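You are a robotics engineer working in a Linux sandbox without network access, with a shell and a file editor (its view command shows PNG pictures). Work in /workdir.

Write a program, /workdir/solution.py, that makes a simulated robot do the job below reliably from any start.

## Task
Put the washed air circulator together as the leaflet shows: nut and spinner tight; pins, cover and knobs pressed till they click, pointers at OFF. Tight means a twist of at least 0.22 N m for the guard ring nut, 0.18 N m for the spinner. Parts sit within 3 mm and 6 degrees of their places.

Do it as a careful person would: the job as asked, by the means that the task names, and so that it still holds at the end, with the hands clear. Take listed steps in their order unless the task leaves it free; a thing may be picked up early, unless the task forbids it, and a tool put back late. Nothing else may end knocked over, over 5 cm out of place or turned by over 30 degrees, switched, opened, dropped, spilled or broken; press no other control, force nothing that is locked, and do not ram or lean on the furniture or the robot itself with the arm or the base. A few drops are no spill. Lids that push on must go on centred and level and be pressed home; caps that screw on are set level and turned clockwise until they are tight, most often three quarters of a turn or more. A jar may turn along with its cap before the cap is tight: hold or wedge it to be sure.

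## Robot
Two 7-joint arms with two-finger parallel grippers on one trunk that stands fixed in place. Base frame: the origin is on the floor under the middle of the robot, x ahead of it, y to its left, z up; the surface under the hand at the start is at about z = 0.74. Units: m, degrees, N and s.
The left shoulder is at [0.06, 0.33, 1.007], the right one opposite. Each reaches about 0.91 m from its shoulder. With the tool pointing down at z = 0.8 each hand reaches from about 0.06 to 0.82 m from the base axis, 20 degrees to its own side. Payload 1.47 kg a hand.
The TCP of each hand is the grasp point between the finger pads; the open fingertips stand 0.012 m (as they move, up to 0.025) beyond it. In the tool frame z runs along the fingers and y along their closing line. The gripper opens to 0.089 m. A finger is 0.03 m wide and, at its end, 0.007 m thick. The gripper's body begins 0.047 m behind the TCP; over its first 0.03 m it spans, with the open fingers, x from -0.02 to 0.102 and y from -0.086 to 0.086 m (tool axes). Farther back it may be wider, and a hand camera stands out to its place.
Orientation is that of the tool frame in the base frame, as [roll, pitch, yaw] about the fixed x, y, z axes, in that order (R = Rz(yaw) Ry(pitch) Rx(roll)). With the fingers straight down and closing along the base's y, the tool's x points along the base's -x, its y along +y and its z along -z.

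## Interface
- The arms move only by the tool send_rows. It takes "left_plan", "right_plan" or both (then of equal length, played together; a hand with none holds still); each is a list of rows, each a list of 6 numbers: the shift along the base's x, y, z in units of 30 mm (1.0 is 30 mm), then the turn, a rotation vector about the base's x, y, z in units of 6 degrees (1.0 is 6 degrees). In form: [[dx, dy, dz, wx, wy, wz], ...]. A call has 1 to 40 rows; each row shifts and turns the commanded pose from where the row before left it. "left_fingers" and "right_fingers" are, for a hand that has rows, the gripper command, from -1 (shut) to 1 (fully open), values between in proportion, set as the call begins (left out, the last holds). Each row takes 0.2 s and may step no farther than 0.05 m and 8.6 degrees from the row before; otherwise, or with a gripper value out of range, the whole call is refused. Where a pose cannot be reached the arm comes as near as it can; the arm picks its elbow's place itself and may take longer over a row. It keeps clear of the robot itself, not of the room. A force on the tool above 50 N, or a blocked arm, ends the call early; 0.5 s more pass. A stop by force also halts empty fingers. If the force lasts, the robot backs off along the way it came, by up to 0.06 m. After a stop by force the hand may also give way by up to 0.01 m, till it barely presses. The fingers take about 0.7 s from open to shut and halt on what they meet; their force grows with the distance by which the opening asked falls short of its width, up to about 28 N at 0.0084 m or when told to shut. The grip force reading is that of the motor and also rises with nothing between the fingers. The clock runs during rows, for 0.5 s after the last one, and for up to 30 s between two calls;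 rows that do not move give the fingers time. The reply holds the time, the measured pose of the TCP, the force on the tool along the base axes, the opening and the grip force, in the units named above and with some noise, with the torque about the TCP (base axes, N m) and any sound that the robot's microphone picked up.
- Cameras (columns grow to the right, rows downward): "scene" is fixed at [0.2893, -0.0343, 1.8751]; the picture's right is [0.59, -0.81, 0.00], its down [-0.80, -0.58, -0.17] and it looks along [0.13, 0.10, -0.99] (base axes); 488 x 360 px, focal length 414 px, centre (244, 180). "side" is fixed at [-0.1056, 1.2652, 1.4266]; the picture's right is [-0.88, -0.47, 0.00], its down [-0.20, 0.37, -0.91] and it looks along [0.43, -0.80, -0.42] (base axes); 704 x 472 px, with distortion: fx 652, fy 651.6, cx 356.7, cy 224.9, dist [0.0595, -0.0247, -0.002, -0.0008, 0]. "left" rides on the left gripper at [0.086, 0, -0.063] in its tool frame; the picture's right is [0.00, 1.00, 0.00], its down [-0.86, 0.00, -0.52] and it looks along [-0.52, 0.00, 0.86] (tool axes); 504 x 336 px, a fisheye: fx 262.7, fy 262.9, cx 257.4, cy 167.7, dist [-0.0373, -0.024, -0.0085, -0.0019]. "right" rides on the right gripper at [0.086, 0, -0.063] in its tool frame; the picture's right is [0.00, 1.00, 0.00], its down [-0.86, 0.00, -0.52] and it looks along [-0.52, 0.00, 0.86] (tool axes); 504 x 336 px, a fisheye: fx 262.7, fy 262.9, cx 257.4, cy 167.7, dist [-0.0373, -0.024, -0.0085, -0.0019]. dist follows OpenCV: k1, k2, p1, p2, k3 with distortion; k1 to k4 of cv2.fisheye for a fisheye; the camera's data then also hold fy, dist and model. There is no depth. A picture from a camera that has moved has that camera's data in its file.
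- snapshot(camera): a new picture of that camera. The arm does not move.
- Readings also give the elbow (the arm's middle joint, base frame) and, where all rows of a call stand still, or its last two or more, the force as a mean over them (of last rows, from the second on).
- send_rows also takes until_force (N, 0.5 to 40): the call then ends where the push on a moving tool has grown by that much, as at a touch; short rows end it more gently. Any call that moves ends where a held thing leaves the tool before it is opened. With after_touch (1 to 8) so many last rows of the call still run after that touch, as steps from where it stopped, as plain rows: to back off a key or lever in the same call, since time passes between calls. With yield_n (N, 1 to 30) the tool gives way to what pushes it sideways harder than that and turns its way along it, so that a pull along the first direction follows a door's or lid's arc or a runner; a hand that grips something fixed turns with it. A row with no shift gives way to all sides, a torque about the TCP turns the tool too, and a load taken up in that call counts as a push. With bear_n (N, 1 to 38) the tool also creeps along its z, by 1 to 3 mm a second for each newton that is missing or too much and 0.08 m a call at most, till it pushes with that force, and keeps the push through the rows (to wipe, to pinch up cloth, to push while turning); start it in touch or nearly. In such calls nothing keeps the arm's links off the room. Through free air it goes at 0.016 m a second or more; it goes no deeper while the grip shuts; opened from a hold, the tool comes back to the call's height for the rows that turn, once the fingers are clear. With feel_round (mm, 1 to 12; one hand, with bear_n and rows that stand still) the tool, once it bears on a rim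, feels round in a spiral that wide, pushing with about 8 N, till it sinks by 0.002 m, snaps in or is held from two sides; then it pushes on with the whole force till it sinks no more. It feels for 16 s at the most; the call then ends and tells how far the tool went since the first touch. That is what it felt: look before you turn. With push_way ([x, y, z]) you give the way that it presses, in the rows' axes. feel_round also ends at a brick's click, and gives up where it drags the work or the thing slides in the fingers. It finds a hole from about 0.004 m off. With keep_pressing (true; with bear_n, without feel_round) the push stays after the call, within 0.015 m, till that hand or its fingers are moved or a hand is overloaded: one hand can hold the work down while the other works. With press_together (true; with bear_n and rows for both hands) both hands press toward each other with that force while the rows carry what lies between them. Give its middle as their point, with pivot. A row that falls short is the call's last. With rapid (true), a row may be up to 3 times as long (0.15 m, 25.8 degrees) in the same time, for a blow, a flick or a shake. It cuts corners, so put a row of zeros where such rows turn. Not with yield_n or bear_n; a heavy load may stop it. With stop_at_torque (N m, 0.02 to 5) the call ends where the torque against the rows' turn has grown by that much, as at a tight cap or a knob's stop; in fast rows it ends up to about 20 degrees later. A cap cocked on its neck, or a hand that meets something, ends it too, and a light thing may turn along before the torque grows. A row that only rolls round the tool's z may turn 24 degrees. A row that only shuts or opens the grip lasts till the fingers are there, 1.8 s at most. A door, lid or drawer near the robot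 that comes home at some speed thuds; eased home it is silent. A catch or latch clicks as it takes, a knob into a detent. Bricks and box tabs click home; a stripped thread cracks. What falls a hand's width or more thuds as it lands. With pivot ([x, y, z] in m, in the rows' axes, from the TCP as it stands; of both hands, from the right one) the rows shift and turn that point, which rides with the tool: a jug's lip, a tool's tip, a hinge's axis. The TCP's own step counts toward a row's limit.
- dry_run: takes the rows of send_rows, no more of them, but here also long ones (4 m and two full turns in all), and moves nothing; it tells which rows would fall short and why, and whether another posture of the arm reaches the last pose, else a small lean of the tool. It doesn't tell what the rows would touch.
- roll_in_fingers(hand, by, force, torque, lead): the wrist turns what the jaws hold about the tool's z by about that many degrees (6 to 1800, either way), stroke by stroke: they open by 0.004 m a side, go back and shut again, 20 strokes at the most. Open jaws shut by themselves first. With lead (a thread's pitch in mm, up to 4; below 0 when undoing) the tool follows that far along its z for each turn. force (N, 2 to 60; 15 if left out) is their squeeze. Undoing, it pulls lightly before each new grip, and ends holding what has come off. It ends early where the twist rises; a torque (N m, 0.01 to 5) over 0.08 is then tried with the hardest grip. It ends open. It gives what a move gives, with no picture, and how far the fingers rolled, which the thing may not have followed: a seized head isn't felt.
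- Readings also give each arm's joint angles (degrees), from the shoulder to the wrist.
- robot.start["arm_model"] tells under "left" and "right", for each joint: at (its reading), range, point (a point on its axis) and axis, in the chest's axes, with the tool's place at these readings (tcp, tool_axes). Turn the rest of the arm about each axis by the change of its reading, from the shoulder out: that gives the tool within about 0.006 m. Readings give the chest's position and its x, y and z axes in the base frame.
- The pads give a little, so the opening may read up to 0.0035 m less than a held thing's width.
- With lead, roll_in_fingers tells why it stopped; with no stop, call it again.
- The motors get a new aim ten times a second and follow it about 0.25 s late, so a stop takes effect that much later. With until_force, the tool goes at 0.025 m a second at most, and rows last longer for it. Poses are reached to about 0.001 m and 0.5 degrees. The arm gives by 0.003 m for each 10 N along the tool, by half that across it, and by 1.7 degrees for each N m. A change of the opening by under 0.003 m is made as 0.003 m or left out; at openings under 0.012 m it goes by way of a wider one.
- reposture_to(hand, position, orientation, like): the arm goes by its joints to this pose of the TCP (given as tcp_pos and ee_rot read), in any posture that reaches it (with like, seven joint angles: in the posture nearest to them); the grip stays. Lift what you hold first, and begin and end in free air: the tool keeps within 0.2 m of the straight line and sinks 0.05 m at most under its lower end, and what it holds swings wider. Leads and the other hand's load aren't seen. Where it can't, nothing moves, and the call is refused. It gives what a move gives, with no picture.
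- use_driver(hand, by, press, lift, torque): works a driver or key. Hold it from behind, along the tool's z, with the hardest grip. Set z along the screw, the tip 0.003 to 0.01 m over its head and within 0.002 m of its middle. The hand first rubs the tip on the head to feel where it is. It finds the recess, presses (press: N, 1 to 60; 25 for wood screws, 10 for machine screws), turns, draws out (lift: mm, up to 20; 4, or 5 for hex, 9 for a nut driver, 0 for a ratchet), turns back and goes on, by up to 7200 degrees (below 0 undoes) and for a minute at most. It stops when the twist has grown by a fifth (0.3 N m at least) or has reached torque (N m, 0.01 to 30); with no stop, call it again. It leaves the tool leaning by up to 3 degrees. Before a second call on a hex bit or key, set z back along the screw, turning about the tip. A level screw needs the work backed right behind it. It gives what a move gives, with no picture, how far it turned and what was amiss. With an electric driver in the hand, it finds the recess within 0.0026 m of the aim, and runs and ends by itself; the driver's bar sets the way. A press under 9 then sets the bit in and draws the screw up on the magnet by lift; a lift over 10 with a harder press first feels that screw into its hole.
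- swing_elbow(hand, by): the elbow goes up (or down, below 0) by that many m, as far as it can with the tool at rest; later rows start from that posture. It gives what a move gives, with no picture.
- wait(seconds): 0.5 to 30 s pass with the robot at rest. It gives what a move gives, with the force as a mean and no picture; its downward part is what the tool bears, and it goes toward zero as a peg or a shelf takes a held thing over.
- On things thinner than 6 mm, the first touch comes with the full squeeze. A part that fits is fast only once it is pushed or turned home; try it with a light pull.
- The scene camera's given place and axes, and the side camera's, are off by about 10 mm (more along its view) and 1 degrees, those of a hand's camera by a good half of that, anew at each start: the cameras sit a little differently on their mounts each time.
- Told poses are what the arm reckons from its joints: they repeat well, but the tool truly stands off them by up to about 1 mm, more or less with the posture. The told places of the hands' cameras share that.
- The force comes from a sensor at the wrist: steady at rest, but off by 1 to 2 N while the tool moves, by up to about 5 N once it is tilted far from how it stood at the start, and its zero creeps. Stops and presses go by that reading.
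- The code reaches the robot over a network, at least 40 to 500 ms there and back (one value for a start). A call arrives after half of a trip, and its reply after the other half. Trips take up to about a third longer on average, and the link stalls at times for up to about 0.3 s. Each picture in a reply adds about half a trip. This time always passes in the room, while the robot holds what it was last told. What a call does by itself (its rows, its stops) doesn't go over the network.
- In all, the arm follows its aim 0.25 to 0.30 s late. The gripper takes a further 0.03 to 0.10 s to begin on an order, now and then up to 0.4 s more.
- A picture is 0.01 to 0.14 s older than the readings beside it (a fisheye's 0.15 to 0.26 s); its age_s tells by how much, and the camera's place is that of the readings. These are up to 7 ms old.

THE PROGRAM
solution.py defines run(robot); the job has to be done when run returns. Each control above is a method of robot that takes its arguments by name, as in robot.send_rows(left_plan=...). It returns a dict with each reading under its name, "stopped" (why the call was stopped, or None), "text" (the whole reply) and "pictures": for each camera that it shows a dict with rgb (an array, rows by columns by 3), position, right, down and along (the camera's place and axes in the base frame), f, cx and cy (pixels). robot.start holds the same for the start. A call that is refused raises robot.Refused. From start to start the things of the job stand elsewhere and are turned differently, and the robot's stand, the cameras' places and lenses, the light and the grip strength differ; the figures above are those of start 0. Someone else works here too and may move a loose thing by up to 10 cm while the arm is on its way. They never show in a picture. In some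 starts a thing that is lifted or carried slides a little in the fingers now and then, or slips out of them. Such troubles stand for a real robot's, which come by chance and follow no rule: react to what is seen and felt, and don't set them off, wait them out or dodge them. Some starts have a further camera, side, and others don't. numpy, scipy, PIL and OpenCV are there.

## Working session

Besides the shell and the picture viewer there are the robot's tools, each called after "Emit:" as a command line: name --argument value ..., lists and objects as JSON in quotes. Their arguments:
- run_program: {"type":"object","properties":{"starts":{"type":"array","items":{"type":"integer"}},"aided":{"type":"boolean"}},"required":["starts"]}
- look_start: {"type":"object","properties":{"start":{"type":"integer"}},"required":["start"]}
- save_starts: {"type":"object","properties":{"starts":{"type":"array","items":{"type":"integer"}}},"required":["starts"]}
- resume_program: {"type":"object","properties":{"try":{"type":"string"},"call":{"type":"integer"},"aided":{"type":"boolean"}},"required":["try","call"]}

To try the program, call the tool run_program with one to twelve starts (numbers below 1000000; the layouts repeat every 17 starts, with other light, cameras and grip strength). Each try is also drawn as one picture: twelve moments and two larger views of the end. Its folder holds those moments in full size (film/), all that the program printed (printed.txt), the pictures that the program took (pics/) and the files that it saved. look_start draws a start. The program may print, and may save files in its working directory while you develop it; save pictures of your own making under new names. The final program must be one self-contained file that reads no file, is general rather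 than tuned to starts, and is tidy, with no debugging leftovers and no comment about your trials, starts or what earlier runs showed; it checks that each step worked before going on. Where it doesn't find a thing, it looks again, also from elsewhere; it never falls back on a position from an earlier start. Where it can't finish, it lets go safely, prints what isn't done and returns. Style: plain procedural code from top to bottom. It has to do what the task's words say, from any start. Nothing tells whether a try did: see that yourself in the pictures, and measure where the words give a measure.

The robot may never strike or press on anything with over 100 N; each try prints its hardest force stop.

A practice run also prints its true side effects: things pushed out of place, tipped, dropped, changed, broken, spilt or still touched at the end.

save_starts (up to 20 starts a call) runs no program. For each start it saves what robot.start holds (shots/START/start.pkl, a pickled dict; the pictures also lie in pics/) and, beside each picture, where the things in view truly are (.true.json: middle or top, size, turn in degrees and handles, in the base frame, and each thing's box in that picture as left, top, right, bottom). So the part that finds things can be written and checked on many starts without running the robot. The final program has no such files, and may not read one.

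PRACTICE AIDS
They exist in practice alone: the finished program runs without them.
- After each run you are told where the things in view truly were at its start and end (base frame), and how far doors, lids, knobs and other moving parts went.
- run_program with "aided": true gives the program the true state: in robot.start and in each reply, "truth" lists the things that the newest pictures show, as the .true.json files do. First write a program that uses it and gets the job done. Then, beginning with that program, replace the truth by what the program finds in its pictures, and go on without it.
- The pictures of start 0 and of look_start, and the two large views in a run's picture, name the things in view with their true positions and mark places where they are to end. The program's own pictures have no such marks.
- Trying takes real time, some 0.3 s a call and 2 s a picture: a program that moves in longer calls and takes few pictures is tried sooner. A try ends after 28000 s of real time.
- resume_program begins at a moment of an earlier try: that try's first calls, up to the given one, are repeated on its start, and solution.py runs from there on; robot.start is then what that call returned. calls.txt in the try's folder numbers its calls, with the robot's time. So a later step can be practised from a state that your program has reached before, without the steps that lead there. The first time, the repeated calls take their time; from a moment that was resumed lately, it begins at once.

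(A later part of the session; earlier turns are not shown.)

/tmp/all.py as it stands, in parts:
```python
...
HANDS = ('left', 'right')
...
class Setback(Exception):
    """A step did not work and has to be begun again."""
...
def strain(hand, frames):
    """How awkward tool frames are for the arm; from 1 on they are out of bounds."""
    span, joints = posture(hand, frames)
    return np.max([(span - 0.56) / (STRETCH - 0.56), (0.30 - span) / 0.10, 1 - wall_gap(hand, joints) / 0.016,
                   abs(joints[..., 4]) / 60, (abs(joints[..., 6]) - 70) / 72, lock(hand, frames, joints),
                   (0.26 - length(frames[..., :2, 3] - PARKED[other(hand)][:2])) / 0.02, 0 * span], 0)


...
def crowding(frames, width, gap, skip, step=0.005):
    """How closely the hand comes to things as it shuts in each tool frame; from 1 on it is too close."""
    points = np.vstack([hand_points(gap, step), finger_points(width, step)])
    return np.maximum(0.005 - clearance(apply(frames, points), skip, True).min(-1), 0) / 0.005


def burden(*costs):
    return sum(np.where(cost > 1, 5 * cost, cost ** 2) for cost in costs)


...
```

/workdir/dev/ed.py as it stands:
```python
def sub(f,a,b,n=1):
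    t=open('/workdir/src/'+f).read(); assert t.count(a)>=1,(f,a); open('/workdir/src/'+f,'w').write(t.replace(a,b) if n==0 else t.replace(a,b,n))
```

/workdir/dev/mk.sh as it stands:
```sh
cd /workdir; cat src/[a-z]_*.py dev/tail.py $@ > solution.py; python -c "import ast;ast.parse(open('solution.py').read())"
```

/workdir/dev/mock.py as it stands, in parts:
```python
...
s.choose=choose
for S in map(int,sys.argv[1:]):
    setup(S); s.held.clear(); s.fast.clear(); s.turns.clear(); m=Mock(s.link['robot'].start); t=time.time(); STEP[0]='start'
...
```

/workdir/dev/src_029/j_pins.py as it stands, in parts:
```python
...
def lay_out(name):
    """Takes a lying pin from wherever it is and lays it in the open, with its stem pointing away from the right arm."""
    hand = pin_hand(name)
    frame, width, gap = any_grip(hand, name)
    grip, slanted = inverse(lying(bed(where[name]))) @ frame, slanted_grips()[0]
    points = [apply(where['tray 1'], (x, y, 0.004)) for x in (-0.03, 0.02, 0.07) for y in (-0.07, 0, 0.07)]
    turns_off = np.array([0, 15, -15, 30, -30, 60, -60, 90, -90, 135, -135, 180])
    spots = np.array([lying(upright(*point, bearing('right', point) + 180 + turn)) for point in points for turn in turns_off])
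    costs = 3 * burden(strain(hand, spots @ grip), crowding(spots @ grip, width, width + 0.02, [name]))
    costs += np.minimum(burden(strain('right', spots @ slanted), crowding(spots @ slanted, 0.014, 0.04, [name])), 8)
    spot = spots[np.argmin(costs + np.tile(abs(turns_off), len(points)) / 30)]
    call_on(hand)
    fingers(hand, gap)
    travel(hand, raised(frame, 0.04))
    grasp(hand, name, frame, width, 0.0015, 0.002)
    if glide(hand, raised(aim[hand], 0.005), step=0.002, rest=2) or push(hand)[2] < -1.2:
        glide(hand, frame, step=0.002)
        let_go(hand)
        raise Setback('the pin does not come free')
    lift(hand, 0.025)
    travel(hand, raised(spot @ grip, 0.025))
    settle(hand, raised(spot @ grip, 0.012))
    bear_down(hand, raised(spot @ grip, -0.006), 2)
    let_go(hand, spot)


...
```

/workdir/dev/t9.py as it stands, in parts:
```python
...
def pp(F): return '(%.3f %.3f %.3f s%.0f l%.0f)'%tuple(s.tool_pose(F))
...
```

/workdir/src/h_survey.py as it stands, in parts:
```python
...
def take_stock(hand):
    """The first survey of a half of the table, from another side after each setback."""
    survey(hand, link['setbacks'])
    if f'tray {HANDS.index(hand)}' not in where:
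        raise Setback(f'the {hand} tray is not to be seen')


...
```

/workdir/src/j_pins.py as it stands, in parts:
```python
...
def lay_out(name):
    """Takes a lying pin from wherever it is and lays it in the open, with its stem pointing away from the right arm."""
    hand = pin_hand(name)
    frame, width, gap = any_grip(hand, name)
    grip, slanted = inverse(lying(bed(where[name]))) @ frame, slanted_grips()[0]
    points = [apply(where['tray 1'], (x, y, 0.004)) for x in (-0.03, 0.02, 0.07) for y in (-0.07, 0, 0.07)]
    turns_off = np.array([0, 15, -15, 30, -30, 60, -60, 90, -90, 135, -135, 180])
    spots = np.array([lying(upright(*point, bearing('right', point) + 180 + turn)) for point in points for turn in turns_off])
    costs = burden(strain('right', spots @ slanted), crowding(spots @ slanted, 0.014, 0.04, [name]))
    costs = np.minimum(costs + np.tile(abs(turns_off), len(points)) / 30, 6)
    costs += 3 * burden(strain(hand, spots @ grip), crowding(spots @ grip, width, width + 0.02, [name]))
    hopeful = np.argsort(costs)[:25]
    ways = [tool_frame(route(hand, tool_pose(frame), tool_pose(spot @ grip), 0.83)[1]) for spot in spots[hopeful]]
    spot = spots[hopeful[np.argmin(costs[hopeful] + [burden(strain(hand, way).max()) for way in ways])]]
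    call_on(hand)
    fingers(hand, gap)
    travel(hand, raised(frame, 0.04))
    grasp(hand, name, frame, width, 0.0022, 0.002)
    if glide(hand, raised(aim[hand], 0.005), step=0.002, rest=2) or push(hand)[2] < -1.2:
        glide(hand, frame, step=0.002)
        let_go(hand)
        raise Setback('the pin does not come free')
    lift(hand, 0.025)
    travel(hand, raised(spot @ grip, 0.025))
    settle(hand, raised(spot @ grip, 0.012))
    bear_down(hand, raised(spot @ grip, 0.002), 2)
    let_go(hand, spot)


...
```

```bash
cd /workdir/dev; python - <<'EOF'
from ed import sub
sub('h_survey.py', """    if f'tray {HANDS.index(hand)}' not in where:
        raise Setback(f'the {hand} tray is not to be seen')""", """    if hand == 'right' and 'tray 1' not in where:
        raise Setback('the tray with the sockets is not to be seen')""")
t=open('mock.py').read()
t=t.replace("for S in map(int,sys.argv[1:]):","""lg=s.let_go
def let_go(hand,place=None):
    f=sys._getframe(1)
    if f.f_code.co_name=='lay_out':
        f=f.f_locals; k=[i for i in f['hopeful'] if np.allclose(f['spots'][i],f['spot'])][0]
        print('   lay',f['name'],hand,f['width'],pp(f['frame']),'->',pp(f['spot']@f['grip']),'cost %.1f'%f['costs'][k],'off',f['turns_off'][k%12])
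    return lg(hand,place)
s.let_go=let_go
for S in map(int,sys.argv[1:]):""")
open('mock.py','w').write(t)
EOF
sh mk.sh; (python mock.py 8 3 > /tmp/a.txt 2>&1 & python mock.py 9 14 16 > /tmp/b.txt 2>&1; wait); cat /tmp/a.txt /tmp/b.txt | grep -v "^   wall" | cut -c1-180
```

```text
   room 0.0083 rear guard left (0.448 0.174 0.923 s-70 l29) [ 13. -15.   0. 146.  40.  39. -87.] [0.45 0.2  0.92] [ 11. -15.   0. 147.  35.  38. -81.] ['bring', 'pick', 'hover', 't
   lay pin 1 right 0.027 (0.291 -0.133 0.772 s88 l-6) -> (0.515 -0.070 0.772 s-60 l-6) cost 0.1 off 0
   lay pin 2 right 0.014 (0.338 -0.285 0.775 s6 l-27) -> (0.415 -0.213 0.775 s18 l-27) cost 6.0 off 180
   lay pin 2 right 0.014 (0.419 -0.212 0.771 s18 l0) -> (0.518 -0.071 0.771 s30 l0) cost 6.0 off 180
   lay pin 2 right 0.014 (0.506 -0.077 0.771 s30 l-0) -> (0.506 -0.077 0.771 s30 l-0) cost 6.0 off 180
Setback: the pin does not come to lie in the open
   lay pin 2 right 0.014 (0.509 -0.076 0.772 s30 l0) -> (0.509 -0.076 0.772 s30 l0) cost 6.0 off 180
   lay pin 2 right 0.027 (0.499 -0.069 0.771 s120 l-0) -> (0.521 -0.081 0.771 s-60 l-0) cost 0.2 off 0
   lay pin 3 right 0.027 (0.357 -0.211 0.771 s-25 l-2) -> (0.521 -0.082 0.771 s-60 l-2) cost 0.1 off 0
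The air circulator is put together.
8 {'rows': 835, 'repo': 201} wall gap -0.0096 room (np.float64(0.0083), 'rear guard', 'left') 74s
   lay pin 2 right 0.014 (0.542 -0.279 0.781 s2 l-17) -> (0.657 -0.143 0.781 s108 l-17) cost 0.4 off 0
   lay pin 3 right 0.027 (0.553 -0.159 0.772 s-3 l-1) -> (0.658 -0.200 0.772 s114 l-1) cost 0.6 off 0
The air circulator is put together.
3 {'rows': 633, 'repo': 172} wall gap -0.0070 room (np.float64(0.0167), 'front guard', 'right') 37s
   lay pin 2 right 0.014 (0.515 -0.372 0.767 s41 l-0) -> (0.650 -0.197 0.771 s13 l-0) cost 0.0 off 0
   lay pin 3 right 0.014 (0.558 -0.244 0.781 s-46 l-28) -> (0.660 -0.263 0.781 s98 l-28) cost 0.9 off 0
The air circulator is put together.
9 {'rows': 641, 'repo': 163} wall gap 0.0458 room (np.float64(0.0158), 'pin 2', 'right') 33s
   lay pin 1 right 0.014 (0.614 -0.227 0.772 s-41 l0) -> (0.661 -0.127 0.772 s-71 l0) cost 4.0 off 90
   lay pin 2 right 0.027 (0.605 -0.259 0.771 s28 l-0) -> (0.667 -0.265 0.771 s-84 l-0) cost 0.2 off 0
   lay pin 3 right 0.027 (0.591 -0.290 0.773 s22 l-3) -> (0.666 -0.258 0.773 s96 l-3) cost 0.2 off 0
The air circulator is put together.
14 {'rows': 701, 'repo': 176} wall gap -0.0231 room (np.float64(0.0166), 'front guard', 'right') 40s
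   lay pin 2 right 0.014 (0.600 -0.333 0.767 s-23 l-0) -> (0.648 -0.139 0.771 s108 l-0) cost 4.0 off -90
The air circulator is put together.
16 {'rows': 616, 'repo': 162} wall gap -0.0020 room (np.float64(0.0161), 'pin 2', 'right') 35s
```

```bash
cd /workdir/dev; python - <<'EOF'
from ed import sub
sub('j_pins.py', """    costs = burden(strain('right', spots @ slanted), crowding(spots @ slanted, 0.014, 0.04, [name]))
    costs = np.minimum(costs + np.tile(abs(turns_off), len(points)) / 30, 6)
    costs += 3 * burden(strain(hand, spots @ grip), crowding(spots @ grip, width, width + 0.02, [name]))
""", """    costs = 3 * burden(strain(hand, spots @ grip), crowding(spots @ grip, width, width + 0.02, [name]))
    costs += np.minimum(burden(strain('right', spots @ slanted), crowding(spots @ slanted, 0.014, 0.04, [name])), 5)
    costs += np.tile(abs(turns_off), len(points)) / 36
""")
EOF
sh mk.sh; (python mock.py 8 0 1 2 4 5 6 > /tmp/a.txt 2>&1 & python mock.py 7 10 11 12 13 15  > /tmp/b.txt 2>&1;  python t63.py 32 > /tmp/c.txt; wait); cat /tmp/a.txt /tmp/b.txt /tmp/c.txt | grep -v -E "^   wall|put together|^   room" | sed -e 's/ wall gap.*//' | cut -c1-150
```

```text
   lay pin 1 right 0.027 (0.291 -0.133 0.772 s88 l-6) -> (0.515 -0.070 0.772 s-60 l-6) cost 0.1 off 0
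   lay pin 2 right 0.014 (0.338 -0.285 0.775 s6 l-27) -> (0.513 -0.080 0.775 s-60 l-27) cost 8.6 off 90
   lay pin 3 right 0.027 (0.356 -0.211 0.771 s-25 l-2) -> (0.521 -0.081 0.771 s-60 l-2) cost 0.2 off 0
8 {'rows': 691, 'repo': 178}
   lay pin 1 right 0.014 (0.345 -0.280 0.773 s-54 l-10) -> (0.461 -0.144 0.773 s-124 l-10) cost 4.1 off 30
   lay pin 2 right 0.027 (0.298 -0.158 0.776 s-6 l-28) -> (0.513 -0.140 0.776 s122 l-28) cost 2.1 off -15
   lay pin 3 right 0.027 (0.322 -0.236 0.771 s-96 l1) -> (0.514 -0.070 0.771 s126 l1) cost 0.5 off 0
0 {'rows': 689, 'repo': 184}
   lay pin 2 right 0.014 (0.502 -0.331 0.772 s-71 l0) -> (0.659 -0.123 0.772 s-71 l0) cost 3.5 off 90
   lay pin 3 right 0.014 (0.455 -0.289 0.777 s-30 l-30) -> (0.662 -0.124 0.777 s-146 l-30) cost 2.7 off 15
1 {'rows': 635, 'repo': 160}
   lay pin 1 right 0.014 (0.511 -0.319 0.771 s73 l-0) -> (0.567 -0.193 0.771 s15 l-0) cost 0.0 off 0
   lay pin 2 right 0.027 (0.475 -0.295 0.771 s64 l-0) -> (0.563 -0.186 0.771 s-68 l-0) cost 0.1 off 0
   lay pin 3 right 0.014 (0.448 -0.199 0.778 s-3 l-22) -> (0.559 -0.195 0.778 s16 l-22) cost 0.0 off 0
2 {'rows': 692, 'repo': 166}
   choose knob 1 6.4 right (0.455 -0.050 0.776 s147 l8) (0.515 0.135 0.800 s0 l8) strain 0.74 0.12
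   lay pin 1 right 0.014 (0.509 -0.194 0.771 s-34 l0) -> (0.660 -0.124 0.771 s-71 l0) cost 3.5 off 90
   lay pin 2 right 0.014 (0.512 -0.260 0.771 s-47 l-0) -> (0.664 -0.138 0.771 s-71 l-0) cost 3.5 off 90
   lay pin 3 right 0.014 (0.522 -0.383 0.769 s77 l-1) -> (0.649 -0.129 0.773 s19 l-1) cost 0.0 off 0
4 {'rows': 698, 'repo': 167}
   lay pin 2 right 0.027 (0.552 -0.283 0.772 s-79 l0) -> (0.618 -0.224 0.772 s97 l0) cost 0.2 off 0
   lay pin 3 right 0.027 (0.516 -0.244 0.770 s40 l0) -> (0.618 -0.223 0.770 s102 l0) cost 0.2 off 0
5 {'rows': 663, 'repo': 177}
   lay pin 1 right 0.014 (0.523 -0.330 0.767 s-6 l0) -> (0.642 -0.119 0.771 s-71 l0) cost 3.5 off 90
   lay pin 2 right 0.027 (0.542 -0.203 0.771 s15 l0) -> (0.603 -0.205 0.771 s103 l0) cost 0.2 off 0
   lay pin 3 right 0.027 (0.544 -0.126 0.771 s54 l-0) -> (0.600 -0.192 0.771 s104 l-0) cost 0.2 off 0
6 {'rows': 714, 'repo': 186}
   lay pin 1 right 0.014 (0.500 -0.292 0.772 s9 l-0) -> (0.652 -0.126 0.772 s-71 l-0) cost 3.5 off 90
   lay pin 2 right 0.014 (0.433 -0.215 0.780 s-9 l-5) -> (0.552 -0.273 0.780 s98 l-5) cost 0.1 off 0
   lay pin 3 right 0.014 (0.439 -0.263 0.782 s16 l-20) -> (0.651 -0.267 0.782 s97 l-20) cost 0.5 off 0
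7 {'rows': 696, 'repo': 166}
   lay pin 1 right 0.014 (0.456 -0.208 0.772 s-22 l0) -> (0.610 -0.074 0.772 s-65 l0) cost 3.5 off 90
   lay pin 2 right 0.027 (0.387 -0.329 0.767 s87 l0) -> (0.615 -0.071 0.771 s-65 l0) cost 0.2 off 0
   lay pin 3 right 0.027 (0.444 -0.178 0.771 s-35 l-0) -> (0.569 -0.151 0.771 s-70 l-0) cost 0.2 off 0
10 {'rows': 698, 'repo': 176}
   lay pin 1 right 0.027 (0.555 -0.290 0.771 s10 l0) -> (0.616 -0.264 0.771 s97 l0) cost 0.2 off 0
   lay pin 3 right 0.014 (0.494 -0.332 0.773 s19 l51) -> (0.601 -0.265 0.773 s-2 l51) cost 0.2 off 0
11 {'rows': 663, 'repo': 164}
   lay pin 2 right 0.027 (0.513 -0.384 0.767 s75 l-0) -> (0.618 -0.275 0.771 s97 l-0) cost 0.2 off 0
   lay pin 3 right 0.027 (0.512 -0.258 0.771 s-13 l-2) -> (0.615 -0.252 0.771 s97 l-2) cost 0.2 off 0
12 {'rows': 632, 'repo': 156}
   lay pin 2 right 0.014 (0.552 -0.270 0.771 s-15 l0) -> (0.620 -0.141 0.771 s19 l0) cost 0.0 off 0
   lay pin 3 right 0.014 (0.551 -0.204 0.772 s6 l-0) -> (0.622 -0.212 0.772 s12 l-0) cost 0.0 off 0
13 {'rows': 632, 'repo': 168}
   lay pin 2 right 0.014 (0.498 -0.266 0.778 s-2 l-28) -> (0.659 -0.195 0.778 s178 l-28) cost 2.5 off -15
   lay pin 3 right 0.014 (0.494 -0.302 0.781 s-14 l-8) -> (0.611 -0.274 0.781 s97 l-8) cost 0.1 off 0
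15 {'rows': 632, 'repo': 159}
32 pin 2 0.014 (0.489 -0.266 0.774 s5 l54) -> (0.702 -0.265 0.774 s5 l54) rank 13 cost 10.0 (6.3) way 0.67 (1.46) off 180 6s
32 pin 2 0.014 (0.486 -0.266 0.776 s3 l52) -> (0.600 -0.265 0.776 s4 l52) rank 10 cost 10.0 (6.2) way 0.70 (1.52) off 180 5s
32 pin 3 0.014 (0.497 -0.300 0.782 s-16 l-19) -> (0.711 -0.267 0.782 s96 l-19) rank 0 cost 0.4 (0.4) way 0.35 (0.35) off 0 6s
```

```bash
cd /workdir/dev; sh mk.sh; df -h /workdir | tail -1
```

```text
/dev/vda        252G  3.8G   78G   5% /
```

Emit:
run_program --starts '[34,35,37,39,41,42,43,45,47,48,49,50]' --aided true

```text
start 34: the program ran to its end; ended at 2145 s after 1262 calls; force stops 0; side effects: none; picture: runs/030_start34/film.png
truly, at the start (base frame, m): fan body middle [0.445, 0.14, 0.82], turned -90.0 degrees; rear guard middle [0.477, 0.487, 0.764], turned -90.0 degrees; fan impeller middle [0.369, 0.341, 0.757], turned -90.0 degrees; front guard middle [0.483, -0.203, 0.771], turned -90.0 degrees; guard ring nut middle [0.545, -0.03, 0.751], turned -90.0 degrees; spinner middle [0.463, -0.045, 0.753], turned -95.0 degrees; centre cover middle [0.398, -0.03, 0.753], turned -90.0 degrees; locking pin middle [0.293, -0.158, 0.753], turned 59.0 degrees; locking pin middle [0.322, -0.234, 0.751], turned -13.0 degrees; locking pin middle [0.342, -0.276, 0.751], turned -55.0 degrees; control knob middle [0.346, 0.0, 0.752], turned -90.0 degrees; control knob middle [0.312, -0.109, 0.752], turned -136.0 degrees; fan leaflet middle [0.705, -0.01, 0.873], turned -90.0 degrees; guard tray middle [0.44, -0.145, 0.75], turned -90.0 degrees; blade tray middle [0.44, 0.425, 0.746], turned -90.0 degrees
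truly, at the end (base frame, m): fan body middle [0.445, 0.14, 0.82], turned -90.0 degrees; rear guard middle [0.474, 0.141, 0.86], turned -90.0 degrees; fan impeller middle [0.473, 0.14, 0.877], turned -89.0 degrees; front guard middle [0.461, 0.141, 0.903], turned -90.0 degrees; spinner middle [0.47, 0.14, 0.899], turned -131.0 degrees; centre cover middle [0.47, 0.141, 0.932], turned -47.0 degrees; locking pin middle [0.519, 0.226, 0.885], turned 56.0 degrees; locking pin middle [0.52, 0.056, 0.886], turned -176.0 degrees; locking pin middle [0.372, 0.14, 0.885], turned 119.0 degrees; control knob middle [0.365, 0.095, 0.775], turned -93.0 degrees; control knob middle [0.365, 0.185, 0.775], turned -90.0 degrees; blade tray middle [0.44, 0.425, 0.746], turned -90.0 degrees; guard tray middle [0.441, -0.144, 0.75], turned -90.0 degrees
truly, parts that move: socket bar switch turns from -6 (shut) to 6 (open) degrees: -6 at the start, -6 to -6 on the way, -6 at the end
Setback: row 1 steps farther than a row can; nothing moved
Setback: the fingers did not close on the rear guard
The air circulator is put together.

start 35: the program ran to its end; ended at 1634 s after 1054 calls; force stops 0; side effects: none; picture: runs/030_start35/film.png
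truly, at the start (base frame, m): fan body middle [0.595, 0.09, 0.82], turned -90.0 degrees; rear guard middle [0.612, 0.436, 0.764], turned -90.0 degrees; fan impeller middle [0.505, 0.29, 0.757], turned -90.0 degrees; front guard middle [0.633, -0.253, 0.771], turned -90.0 degrees; guard ring nut middle [0.695, -0.08, 0.751], turned -90.0 degrees; spinner middle [0.607, -0.1, 0.753], turned 174.0 degrees; centre cover middle [0.538, -0.058, 0.753], turned -173.0 degrees; locking pin middle [0.47, -0.215, 0.76], turned -90.0 degrees; locking pin middle [0.451, -0.287, 0.751], turned -30.0 degrees; locking pin middle [0.501, -0.327, 0.751], turned -71.0 degrees; control knob middle [0.438, 0.007, 0.748], turned -78.0 degrees; control knob middle [0.477, -0.145, 0.752], turned -90.0 degrees; guard tray middle [0.59, -0.195, 0.75], turned -90.0 degrees
truly, at the end (base frame, m): fan body middle [0.595, 0.091, 0.82], turned -91.0 degrees; rear guard middle [0.624, 0.09, 0.86], turned -91.0 degrees; fan impeller middle [0.619, 0.093, 0.877], turned 14.0 degrees; front guard middle [0.611, 0.091, 0.903], turned -91.0 degrees; guard ring nut middle [0.62, 0.09, 0.85], turned -111.0 degrees; spinner middle [0.62, 0.09, 0.899], turned -176.0 degrees; centre cover middle [0.62, 0.091, 0.932], turned -144.0 degrees; locking pin middle [0.522, 0.092, 0.886], turned -136.0 degrees; locking pin middle [0.671, 0.174, 0.886], turned 95.0 degrees; locking pin middle [0.667, 0.004, 0.886], turned -29.0 degrees; control knob middle [0.516, 0.138, 0.775], turned -91.0 degrees; control knob middle [0.514, 0.048, 0.775], turned -89.0 degrees; blade tray middle [0.575, 0.374, 0.746], turned -90.0 degrees
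truly, parts that move: socket bar switch turns from -6 (shut) to 6 (open) degrees: -6 at the start, -6 to -6 on the way, -6 at the end
The air circulator is put together.

start 37: the program ran to its end; ended at 1891 s after 1088 calls; force stops 0; side effects: none; picture: runs/030_start37/film.png
truly, at the start (base frame, m): fan body middle [0.692, 0.145, 0.82], turned -90.0 degrees; rear guard middle [0.727, 0.487, 0.764], turned -90.0 degrees; fan impeller middle [0.619, 0.341, 0.757], turned -90.0 degrees; front guard middle [0.729, -0.198, 0.771], turned -90.0 degrees; guard ring nut middle [0.792, -0.025, 0.751], turned -90.0 degrees; spinner middle [0.707, -0.054, 0.753], turned 100.0 degrees; centre cover middle [0.652, -0.066, 0.753], turned 173.0 degrees; locking pin middle [0.544, -0.159, 0.751], turned 75.0 degrees; locking pin middle [0.566, -0.205, 0.76], turned -90.0 degrees; locking pin middle [0.546, -0.285, 0.751], turned 92.0 degrees; control knob middle [0.611, 0.002, 0.752], turned -59.0 degrees; control knob middle [0.549, -0.106, 0.752], turned -122.0 degrees; guard tray middle [0.686, -0.14, 0.75], turned -90.0 degrees
truly, at the end (base frame, m): fan body middle [0.692, 0.145, 0.82], turned -91.0 degrees; rear guard middle [0.721, 0.145, 0.86], turned -91.0 degrees; fan impeller middle [0.72, 0.144, 0.877], turned -106.0 degrees; front guard middle [0.707, 0.146, 0.903], turned -91.0 degrees; guard ring nut middle [0.717, 0.145, 0.85], turned -80.0 degrees; spinner middle [0.717, 0.145, 0.899], turned 109.0 degrees; centre cover middle [0.716, 0.146, 0.932], turned -175.0 degrees; locking pin middle [0.767, 0.229, 0.885], turned 33.0 degrees; locking pin middle [0.619, 0.147, 0.887], turned -61.0 degrees; locking pin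 middle [0.764, 0.06, 0.886], turned -4.0 degrees; control knob middle [0.611, 0.102, 0.775], turned -92.0 degrees; control knob middle [0.613, 0.192, 0.775], turned -91.0 degrees; blade tray middle [0.69, 0.425, 0.746], turned -90.0 degrees
truly, parts that move: socket bar switch turns from -6 (shut) to 6 (open) degrees: -6 at the start, -6 to -6 on the way, -6 at the end
The air circulator is put together.

start 39: the program ran to its end; ended at 11 s after 5 calls; force stops 0; side effects: none; picture: runs/030_start39/film.png
truly, at the start (base frame, m): fan body middle [0.645, 0.14, 0.82], turned -90.0 degrees; rear guard middle [0.677, 0.487, 0.764], turned -90.0 degrees; fan impeller middle [0.569, 0.341, 0.757], turned -90.0 degrees; front guard middle [0.683, -0.203, 0.771], turned -90.0 degrees; guard ring nut middle [0.745, -0.03, 0.751], turned -90.0 degrees; spinner middle [0.67, -0.03, 0.753], turned -90.0 degrees; centre cover middle [0.586, -0.007, 0.753], turned -89.0 degrees; locking pin middle [0.558, -0.159, 0.751], turned 116.0 degrees; locking pin middle [0.523, -0.238, 0.751], turned 130.0 degrees; locking pin middle [0.554, -0.293, 0.751], turned 15.0 degrees; control knob middle [0.527, -0.03, 0.752], turned -90.0 degrees; control knob middle [0.548, -0.115, 0.752], turned 25.0 degrees; guard tray middle [0.64, -0.145, 0.75], turned -90.0 degrees; blade tray middle [0.64, 0.425, 0.746], turned -90.0 degrees
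truly, at the end (base frame, m): fan body middle [0.645, 0.14, 0.82], turned -90.0 degrees; rear guard middle [0.677, 0.487, 0.764], turned -90.0 degrees; fan impeller middle [0.569, 0.341, 0.757], turned -90.0 degrees; front guard middle [0.683, -0.203, 0.771], turned -90.0 degrees; guard ring nut middle [0.745, -0.03, 0.751], turned -90.0 degrees; spinner middle [0.67, -0.03, 0.753], turned -90.0 degrees; centre cover middle [0.586, -0.007, 0.753], turned -89.0 degrees; locking pin middle [0.558, -0.159, 0.751], turned 116.0 degrees; locking pin middle [0.523, -0.238, 0.751], turned 130.0 degrees; locking pin middle [0.554, -0.293, 0.751], turned 15.0 degrees; control knob middle [0.527, -0.03, 0.752], turned -90.0 degrees; control knob middle [0.548, -0.115, 0.752], turned 25.0 degrees; blade tray middle [0.64, 0.425, 0.746], turned -90.0 degrees; guard tray middle [0.64, -0.145, 0.75], turned -90.0 degrees
Setback: it found no way there; nothing moved
KeyError('bench')

start 41: the program ran to its end; ended at 1795 s after 1175 calls; force stops 0; side effects: none; picture: runs/030_start41/film.png
truly, at the start (base frame, m): fan body middle [0.588, 0.091, 0.82], turned -90.0 degrees; rear guard middle [0.627, 0.437, 0.764], turned -90.0 degrees; fan impeller middle [0.519, 0.291, 0.757], turned -90.0 degrees; front guard middle [0.624, -0.252, 0.771], turned -90.0 degrees; guard ring nut middle [0.687, -0.079, 0.751], turned -90.0 degrees; spinner middle [0.612, -0.079, 0.753], turned -90.0 degrees; centre cover middle [0.523, -0.098, 0.753], turned -103.0 degrees; locking pin middle [0.442, -0.223, 0.751], turned 81.0 degrees; locking pin middle [0.444, -0.268, 0.751], turned 106.0 degrees; locking pin middle [0.49, -0.294, 0.751], turned 9.0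 degrees; control knob middle [0.459, -0.061, 0.752], turned -163.0 degrees; control knob middle [0.469, -0.143, 0.752], turned -90.0 degrees; guard tray middle [0.581, -0.193, 0.75], turned -90.0 degrees; blade tray middle [0.59, 0.375, 0.746], turned -90.0 degrees
truly, at the end (base frame, m): fan body middle [0.588, 0.092, 0.82], turned -91.0 degrees; rear guard middle [0.617, 0.092, 0.86], turned -91.0 degrees; fan impeller middle [0.615, 0.092, 0.877], turned -106.0 degrees; front guard middle [0.603, 0.092, 0.903], turned -91.0 degrees; spinner middle [0.613, 0.092, 0.899], turned -64.0 degrees; centre cover middle [0.612, 0.092, 0.932], turned -131.0 degrees; locking pin middle [0.661, 0.006, 0.886], turned 38.0 degrees; locking pin middle [0.663, 0.176, 0.886], turned 111.0 degrees; locking pin middle [0.515, 0.093, 0.885], turned 68.0 degrees; control knob middle [0.507, 0.048, 0.775], turned -92.0 degrees; control knob middle [0.508, 0.138, 0.775], turned -91.0 degrees; blade tray middle [0.59, 0.375, 0.746], turned -90.0 degrees
truly, parts that move: socket bar switch turns from -6 (shut) to 6 (open) degrees: -6 at the start, -6 to -6 on the way, -6 at the end
The air circulator is put together.

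start 42: the program ran to its end; ended at 1938 s after 1270 calls; force stops 0; side effects: none; picture: runs/030_start42/film.png
truly, at the start (base frame, m): fan body middle [0.445, 0.14, 0.82], turned -90.0 degrees; rear guard middle [0.477, 0.487, 0.764], turned -90.0 degrees; fan impeller middle [0.369, 0.341, 0.757], turned -90.0 degrees; front guard middle [0.483, -0.203, 0.771], turned -90.0 degrees; guard ring nut middle [0.545, -0.03, 0.751], turned -90.0 degrees; spinner middle [0.431, -0.058, 0.753], turned 79.0 degrees; centre cover middle [0.378, -0.01, 0.753], turned -91.0 degrees; locking pin middle [0.291, -0.131, 0.754], turned -2.0 degrees; locking pin middle [0.346, -0.206, 0.751], turned -115.0 degrees; locking pin middle [0.326, -0.286, 0.751], turned 6.0 degrees; control knob middle [0.297, 0.056, 0.748], turned 74.0 degrees; control knob middle [0.327, -0.095, 0.752], turned -90.0 degrees; guard tray middle [0.44, -0.145, 0.75], turned -90.0 degrees; fan leaflet middle [0.705, -0.01, 0.873], turned -90.0 degrees; blade tray middle [0.44, 0.425, 0.746], turned -90.0 degrees
truly, at the end (base frame, m): fan body middle [0.445, 0.14, 0.82], turned -90.0 degrees; rear guard middle [0.473, 0.14, 0.86], turned -90.0 degrees; fan impeller middle [0.473, 0.14, 0.877], turned -90.0 degrees; front guard middle [0.46, 0.139, 0.903], turned -90.0 degrees; guard ring nut middle [0.47, 0.14, 0.85], turned -123.0 degrees; spinner middle [0.47, 0.14, 0.899], turned 42.0 degrees; centre cover middle [0.469, 0.139, 0.932], turned 30.0 degrees; locking pin middle [0.371, 0.14, 0.885], turned 127.0 degrees; locking pin middle [0.518, 0.224, 0.885], turned 93.0 degrees; locking pin middle [0.518, 0.055, 0.885], turned -142.0 degrees; control knob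 middle [0.365, 0.185, 0.775], turned -90.0 degrees; control knob middle [0.364, 0.095, 0.775], turned -91.0 degrees; blade tray middle [0.44, 0.425, 0.746], turned -90.0 degrees; guard tray middle [0.439, -0.146, 0.75], turned -90.0 degrees
truly, parts that move: socket bar switch turns from -6 (shut) to 6 (open) degrees: -6 at the start, -6 to -6 on the way, -6 at the end
The air circulator is put together.

start 43: the program ran to its end; ended at 1843 s after 1198 calls; force stops 0; side effects: none; picture: runs/030_start43/film.png
truly, at the start (base frame, m): fan body middle [0.695, 0.09, 0.82], turned -90.0 degrees; rear guard middle [0.727, 0.437, 0.764], turned -90.0 degrees; fan impeller middle [0.619, 0.291, 0.757], turned -90.0 degrees; front guard middle [0.733, -0.253, 0.771], turned -90.0 degrees; guard ring nut middle [0.795, -0.08, 0.751], turned -90.0 degrees; spinner middle [0.72, -0.08, 0.753], turned -90.0 degrees; centre cover middle [0.652, -0.116, 0.753], turned -135.0 degrees; locking pin middle [0.57, -0.215, 0.76], turned -90.0 degrees; locking pin middle [0.552, -0.247, 0.751], turned 42.0 degrees; locking pin middle [0.528, -0.361, 0.747], turned -139.0 degrees; control knob middle [0.577, -0.08, 0.752], turned -90.0 degrees; control knob middle [0.577, -0.145, 0.752], turned -90.0 degrees; guard tray middle [0.69, -0.195, 0.75], turned -90.0 degrees
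truly, at the end (base frame, m): fan body middle [0.695, 0.09, 0.82], turned -90.0 degrees; rear guard middle [0.724, 0.09, 0.86], turned -91.0 degrees; fan impeller middle [0.723, 0.089, 0.877], turned -105.0 degrees; front guard middle [0.71, 0.09, 0.903], turned -91.0 degrees; guard ring nut middle [0.72, 0.089, 0.85], turned -94.0 degrees; spinner middle [0.72, 0.089, 0.899], turned -81.0 degrees; centre cover middle [0.719, 0.09, 0.932], turned -123.0 degrees; locking pin middle [0.622, 0.092, 0.886], turned -90.0 degrees; locking pin middle [0.77, 0.174, 0.886], turned 86.0 degrees; locking pin middle [0.767, 0.004, 0.885], turned -95.0 degrees; control knob middle [0.615, 0.135, 0.775], turned -90.0 degrees; control knob middle [0.614, 0.045, 0.775], turned -92.0 degrees; blade tray middle [0.69, 0.375, 0.746], turned -90.0 degrees
truly, parts that move: socket bar switch turns from -6 (shut) to 6 (open) degrees: -6 at the start, -6 to -6 on the way, -6 at the end
The air circulator is put together.

start 45: the program ran to its end; ended at 1909 s after 1119 calls; force stops 0; side effects: none; picture: runs/030_start45/film.png
truly, at the start (base frame, m): fan body middle [0.645, 0.09, 0.82], turned -90.0 degrees; rear guard middle [0.677, 0.437, 0.764], turned -90.0 degrees; fan impeller middle [0.569, 0.291, 0.757], turned -90.0 degrees; front guard middle [0.683, -0.253, 0.771], turned -90.0 degrees; guard ring nut middle [0.745, -0.08, 0.751], turned -90.0 degrees; spinner middle [0.67, -0.08, 0.753], turned -90.0 degrees; centre cover middle [0.6, -0.102, 0.753], turned -3.0 degrees; locking pin middle [0.551, -0.195, 0.751], turned -159.0 degrees; locking pin middle [0.555, -0.29, 0.751], turned 100.0 degrees; locking pin middle [0.508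, -0.326, 0.751], turned -152.0 degrees; control knob middle [0.527, -0.08, 0.752], turned -90.0 degrees; control knob middle [0.533, -0.154, 0.752], turned -36.0 degrees; guard tray middle [0.64, -0.195, 0.75], turned -90.0 degrees; blade tray middle [0.64, 0.375, 0.746], turned -90.0 degrees
truly, at the end (base frame, m): fan body middle [0.645, 0.091, 0.82], turned -90.0 degrees; rear guard middle [0.674, 0.091, 0.86], turned -90.0 degrees; fan impeller middle [0.673, 0.089, 0.877], turned -120.0 degrees; front guard middle [0.661, 0.092, 0.903], turned -90.0 degrees; guard ring nut middle [0.67, 0.091, 0.85], turned -95.0 degrees; spinner middle [0.67, 0.091, 0.899], turned -81.0 degrees; centre cover middle [0.67, 0.091, 0.932], turned 19.0 degrees; locking pin middle [0.719, 0.006, 0.886], turned 13.0 degrees; locking pin middle [0.572, 0.092, 0.886], turned 130.0 degrees; locking pin middle [0.72, 0.176, 0.886], turned 72.0 degrees; control knob middle [0.565, 0.137, 0.775], turned -89.0 degrees; control knob middle [0.565, 0.047, 0.775], turned -91.0 degrees; blade tray middle [0.64, 0.375, 0.746], turned -90.0 degrees
truly, parts that move: socket bar switch turns from -6 (shut) to 6 (open) degrees: -6 at the start, -6 to -6 on the way, -6 at the end
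Setback: the knob is not where it was
The air circulator is put together.

start 47: the program ran to its end; ended at 2019 s after 1148 calls; force stops 0; side effects: none; picture: runs/030_start47/film.png
truly, at the start (base frame, m): fan body middle [0.645, 0.14, 0.82], turned -90.0 degrees; rear guard middle [0.677, 0.487, 0.764], turned -90.0 degrees; fan impeller middle [0.569, 0.341, 0.757], turned -90.0 degrees; front guard middle [0.683, -0.203, 0.771], turned -90.0 degrees; guard ring nut middle [0.745, -0.03, 0.751], turned -90.0 degrees; spinner middle [0.491, 0.101, 0.749], turned 114.0 degrees; centre cover middle [0.598, -0.03, 0.753], turned -90.0 degrees; locking pin middle [0.52, -0.165, 0.76], turned -90.0 degrees; locking pin middle [0.545, -0.205, 0.751], turned -174.0 degrees; locking pin middle [0.548, -0.269, 0.751], turned 165.0 degrees; control knob middle [0.546, -0.055, 0.752], turned -4.0 degrees; control knob middle [0.527, -0.095, 0.752], turned -90.0 degrees; guard tray middle [0.64, -0.145, 0.75], turned -90.0 degrees
truly, at the end (base frame, m): fan body middle [0.645, 0.144, 0.82], turned -94.0 degrees; rear guard middle [0.675, 0.142, 0.86], turned -94.0 degrees; fan impeller middle [0.673, 0.142, 0.877], turned -94.0 degrees; front guard middle [0.661, 0.143, 0.903], turned -94.0 degrees; guard ring nut middle [0.67, 0.142, 0.85], turned -99.0 degrees; spinner middle [0.67, 0.142, 0.899], turned 104.0 degrees; centre cover middle [0.67, 0.142, 0.932], turned -81.0 degrees; locking pin middle [0.573, 0.149, 0.885], turned -63.0 degrees; locking pin middle [0.726, 0.223, 0.886], turned 109.0 degrees; locking pin middle [0.714, 0.054, 0.886], turned 46.0 degrees; control knob middle [0.562, 0.105, 0.775], turned -94.0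 degrees; control knob middle [0.569, 0.195, 0.775], turned -95.0 degrees; blade tray middle [0.64, 0.425, 0.746], turned -90.0 degrees
truly, parts that move: socket bar switch turns from -6 (shut) to 6 (open) degrees: -6 at the start, -6 to -6 on the way, -6 at the end
Setback: the impeller is not where it was
The air circulator is put together.

start 48: the program ran to its end; ended at 2703 s after 1562 calls; force stops 0; side effects: none; picture: runs/030_start48/film.png
truly, at the start (base frame, m): fan body middle [0.695, 0.09, 0.82], turned -90.0 degrees; rear guard middle [0.727, 0.437, 0.764], turned -90.0 degrees; fan impeller middle [0.619, 0.291, 0.757], turned -90.0 degrees; front guard middle [0.733, -0.253, 0.771], turned -90.0 degrees; guard ring nut middle [0.795, -0.08, 0.751], turned -90.0 degrees; spinner middle [0.736, -0.092, 0.753], turned -4.0 degrees; centre cover middle [0.645, -0.057, 0.753], turned 52.0 degrees; locking pin middle [0.608, -0.222, 0.751], turned -41.0 degrees; locking pin middle [0.604, -0.259, 0.751], turned -62.0 degrees; locking pin middle [0.585, -0.293, 0.751], turned 112.0 degrees; control knob middle [0.549, -0.008, 0.748], turned -15.0 degrees; control knob middle [0.601, -0.163, 0.752], turned 35.0 degrees; guard tray middle [0.69, -0.195, 0.75], turned -90.0 degrees
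truly, at the end (base frame, m): fan body middle [0.696, 0.091, 0.82], turned -90.0 degrees; rear guard middle [0.726, 0.091, 0.86], turned -91.0 degrees; fan impeller middle [0.724, 0.09, 0.877], turned -105.0 degrees; front guard middle [0.712, 0.092, 0.903], turned -91.0 degrees; spinner middle [0.721, 0.091, 0.899], turned 9.0 degrees; centre cover middle [0.721, 0.091, 0.932], turned 124.0 degrees; locking pin middle [0.77, 0.006, 0.886], turned -75.0 degrees; locking pin middle [0.624, 0.092, 0.885], turned 54.0 degrees; locking pin middle [0.772, 0.175, 0.885], turned 70.0 degrees; control knob middle [0.616, 0.046, 0.775], turned -91.0 degrees; control knob middle [0.616, 0.136, 0.775], turned -90.0 degrees; blade tray middle [0.69, 0.375, 0.746], turned -90.0 degrees
truly, parts that move: socket bar switch turns from -6 (shut) to 6 (open) degrees: -6 at the start, -6 to -6 on the way, -6 at the end
Setback: the fingers met something beside the pin
Setback: the fingers did not close on the pin
Setback: the fingers met something beside the pin
Setback: the fingers met something beside the pin
Setback: the fingers met something beside the pin
Setback: the fingers met something beside the pin
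Setback: the fingers did not close on the pin
The air circulator is put together.

start 49: the program ran to its end; ended at 1615 s after 1065 calls; force stops 0; side effects: none; picture: runs/030_start49/film.png
truly, at the start (base frame, m): fan body middle [0.645, 0.09, 0.82], turned -90.0 degrees; rear guard middle [0.677, 0.437, 0.764], turned -90.0 degrees; fan impeller middle [0.569, 0.291, 0.757], turned -90.0 degrees; front guard middle [0.683, -0.253, 0.771], turned -90.0 degrees; guard ring nut middle [0.745, -0.08, 0.751], turned -90.0 degrees; spinner middle [0.682, -0.103, 0.753], turned -122.0 degrees; centre cover middle [0.598, -0.08, 0.753], turned -90.0 degrees; locking pin middle [0.52, -0.215, 0.76], turned -90.0 degrees; locking pin middle [0.491, -0.266, 0.754], turned -3.0 degrees; locking pin middle [0.501, -0.31, 0.751], turned 76.0 degrees; control knob middle [0.546, -0.086, 0.752], turned 6.0 degrees; control knob middle [0.55, -0.144, 0.752], turned 149.0 degrees; guard tray middle [0.64, -0.195, 0.75], turned -90.0 degrees
truly, at the end (base frame, m): fan body middle [0.643, 0.09, 0.82], turned -90.0 degrees; rear guard middle [0.672, 0.091, 0.86], turned -90.0 degrees; fan impeller middle [0.671, 0.09, 0.877], turned -105.0 degrees; front guard middle [0.658, 0.091, 0.903], turned -90.0 degrees; guard ring nut middle [0.668, 0.091, 0.85], turned -94.0 degrees; spinner middle [0.668, 0.091, 0.899], turned -110.0 degrees; centre cover middle [0.667, 0.091, 0.932], turned -75.0 degrees; locking pin middle [0.57, 0.091, 0.885], turned -45.0 degrees; locking pin middle [0.717, 0.006, 0.885], turned 9.0 degrees; locking pin middle [0.716, 0.176, 0.886], turned 82.0 degrees; control knob middle [0.563, 0.045, 0.775], turned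 -91.0 degrees; control knob middle [0.563, 0.135, 0.775], turned -90.0 degrees; blade tray middle [0.64, 0.375, 0.746], turned -90.0 degrees
truly, parts that move: socket bar switch turns from -6 (shut) to 6 (open) degrees: -6 at the start, -6 to -6 on the way, -6 at the end
The air circulator is put together.

start 50: the program ran to its end; ended at 1594 s after 1020 calls; force stops 0; side effects: none; picture: runs/030_start50/film.png
truly, at the start (base frame, m): fan body middle [0.686, 0.145, 0.82], turned -91.0 degrees; rear guard middle [0.727, 0.487, 0.764], turned -90.0 degrees; fan impeller middle [0.619, 0.341, 0.757], turned -90.0 degrees; front guard middle [0.72, -0.198, 0.771], turned -91.0 degrees; guard ring nut middle [0.784, -0.026, 0.751], turned -91.0 degrees; spinner middle [0.709, -0.025, 0.753], turned -91.0 degrees; centre cover middle [0.637, -0.024, 0.753], turned -91.0 degrees; locking pin middle [0.578, -0.131, 0.751], turned 104.0 degrees; locking pin middle [0.557, -0.203, 0.76], turned -91.0 degrees; locking pin middle [0.593, -0.33, 0.747], turned -23.0 degrees; control knob middle [0.573, 0.008, 0.752], turned -28.0 degrees; control knob middle [0.565, -0.088, 0.752], turned -91.0 degrees
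truly, at the end (base frame, m): fan body middle [0.685, 0.145, 0.82], turned -91.0 degrees; rear guard middle [0.715, 0.145, 0.86], turned -91.0 degrees; fan impeller middle [0.713, 0.144, 0.877], turned -105.0 degrees; front guard middle [0.701, 0.145, 0.903], turned -91.0 degrees; guard ring nut middle [0.71, 0.145, 0.85], turned -96.0 degrees; spinner middle [0.71, 0.145, 0.899], turned -110.0 degrees; centre cover middle [0.71, 0.145, 0.932], turned -77.0 degrees; locking pin middle [0.761, 0.229, 0.886], turned 81.0 degrees; locking pin middle [0.613, 0.146, 0.885], turned -61.0 degrees; locking pin middle [0.758, 0.059, 0.885], turned 56.0 degrees; control knob middle [0.606, 0.191, 0.775], turned -91.0 degrees; control knob middle [0.605, 0.101, 0.775], turned -92.0 degrees; blade tray middle [0.69, 0.425, 0.746], turned -90.0 degrees
truly, parts that move: socket bar switch turns from -6 (shut) to 6 (open) degrees: -6 at the start, -6 to -6 on the way, -6 at the end
The air circulator is put together.
```

```bash
cd /workdir; cat runs/030_start39/log.txt | cut -c1-220 | head -30; ls runs/030_start39/pics | head
```

```text
   6.7 #1  . repo l 0  (0.5002 0.1504 1.0804 s-0 l20) F [-0.2, 0.3, 0.4] Tz -0.02 o 0.0888 q3 -1 q7 30 q5 -11 q6 57 ey 0.343  
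   9.9 #3  . repo l 0  (0.5996 0.2986 1.0797 s-0 l20) F [-0.4, -0.1, 0.3] Tz 0.0 o 0.0888 q3 -2 q7 4 q5 -2 q6 55 ey 0.328  
   9.9 #4  REFUSED reposture_to [ 400.    0. 1080.] [ 51. -12.   0. 115. -17.  64.  57.] from [  6.  -4.  -2. 109.  -2.  55.   4.] it found no way there; nothing moved
   9.9 #4  > recover
   9.9 #4   ! recover KeyError('bench')
   9.9 #4  Traceback (most recent call last):
  File "solution.py", line 1590, in run
    try: dev_run(DevRobot(robot))
         ~~~~~~~^^^^^^^^^^^^^^^^^
  File "solution.py", line 1503, in run
    ready = persist(find_body, tries=2) and all(persist(calibrate, hand) and persist(take_stock, hand) for hand in HANDS)
            ~~~~~~~^^^^^^^^^^^^^^^^^^^^
  File "solution.py", line 1489, in persist
    recover()
    ~~~~~~~^^
  File "solution.py", line 1564, in g
    try: r=f(*a,**k)
           ~^^^^^^^^
  File "solution.py", line 1463, in recover
    if wall_gap(hand, reading(hand, 'joint angles')) < -0.01:
       ~~~~~~~~^^^^^^^^^^^^^^^^^^^^^^^^^^^^^^^^^^^^^
  File "solution.py", line 170, in wall_gap
    return shoulder(hand)[1] + out * np.sin(swing) + bent * np.sin(twist) * np.cos(swing) - link['bench'][1, 3] + 0.497
                                                                                            ~~~~^^^^^^^^^
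KeyError: 'bench'

000_left.json
000_left.png
000_right.json
000_right.png
000_scene.json
000_scene.png
000_side.json
000_side.png
003_left.json
003_left.png
```

Emit:
save_starts --starts '[39]'

```text
shots/39: start.pkl, pics/000_scene.true.json, pics/000_right.true.json, pics/000_left.true.json, pics/000_side.true.json
```

```bash
cd /workdir; ls runs/030_start39/pics; python - <<'EOF'
import cv2,glob,numpy as np
fs=['000_left','000_right']+[f.split('/')[-1][:-4] for f in sorted(glob.glob('runs/030_start39/pics/00[1-9]*.png'))]
ims=[cv2.imread(f'runs/030_start39/pics/{f}.png') for f in fs]
while len(ims)<4: ims.append(0*ims[0])
cv2.imwrite('/tmp/a.png',np.vstack([np.hstack(ims[:2]),np.hstack(ims[2:4])]))
EOF
```

```text
000_left.json
000_left.png
000_right.json
000_right.png
000_scene.json
000_scene.png
000_side.json
000_side.png
003_left.json
003_left.png
005_left.json
005_left.png
```

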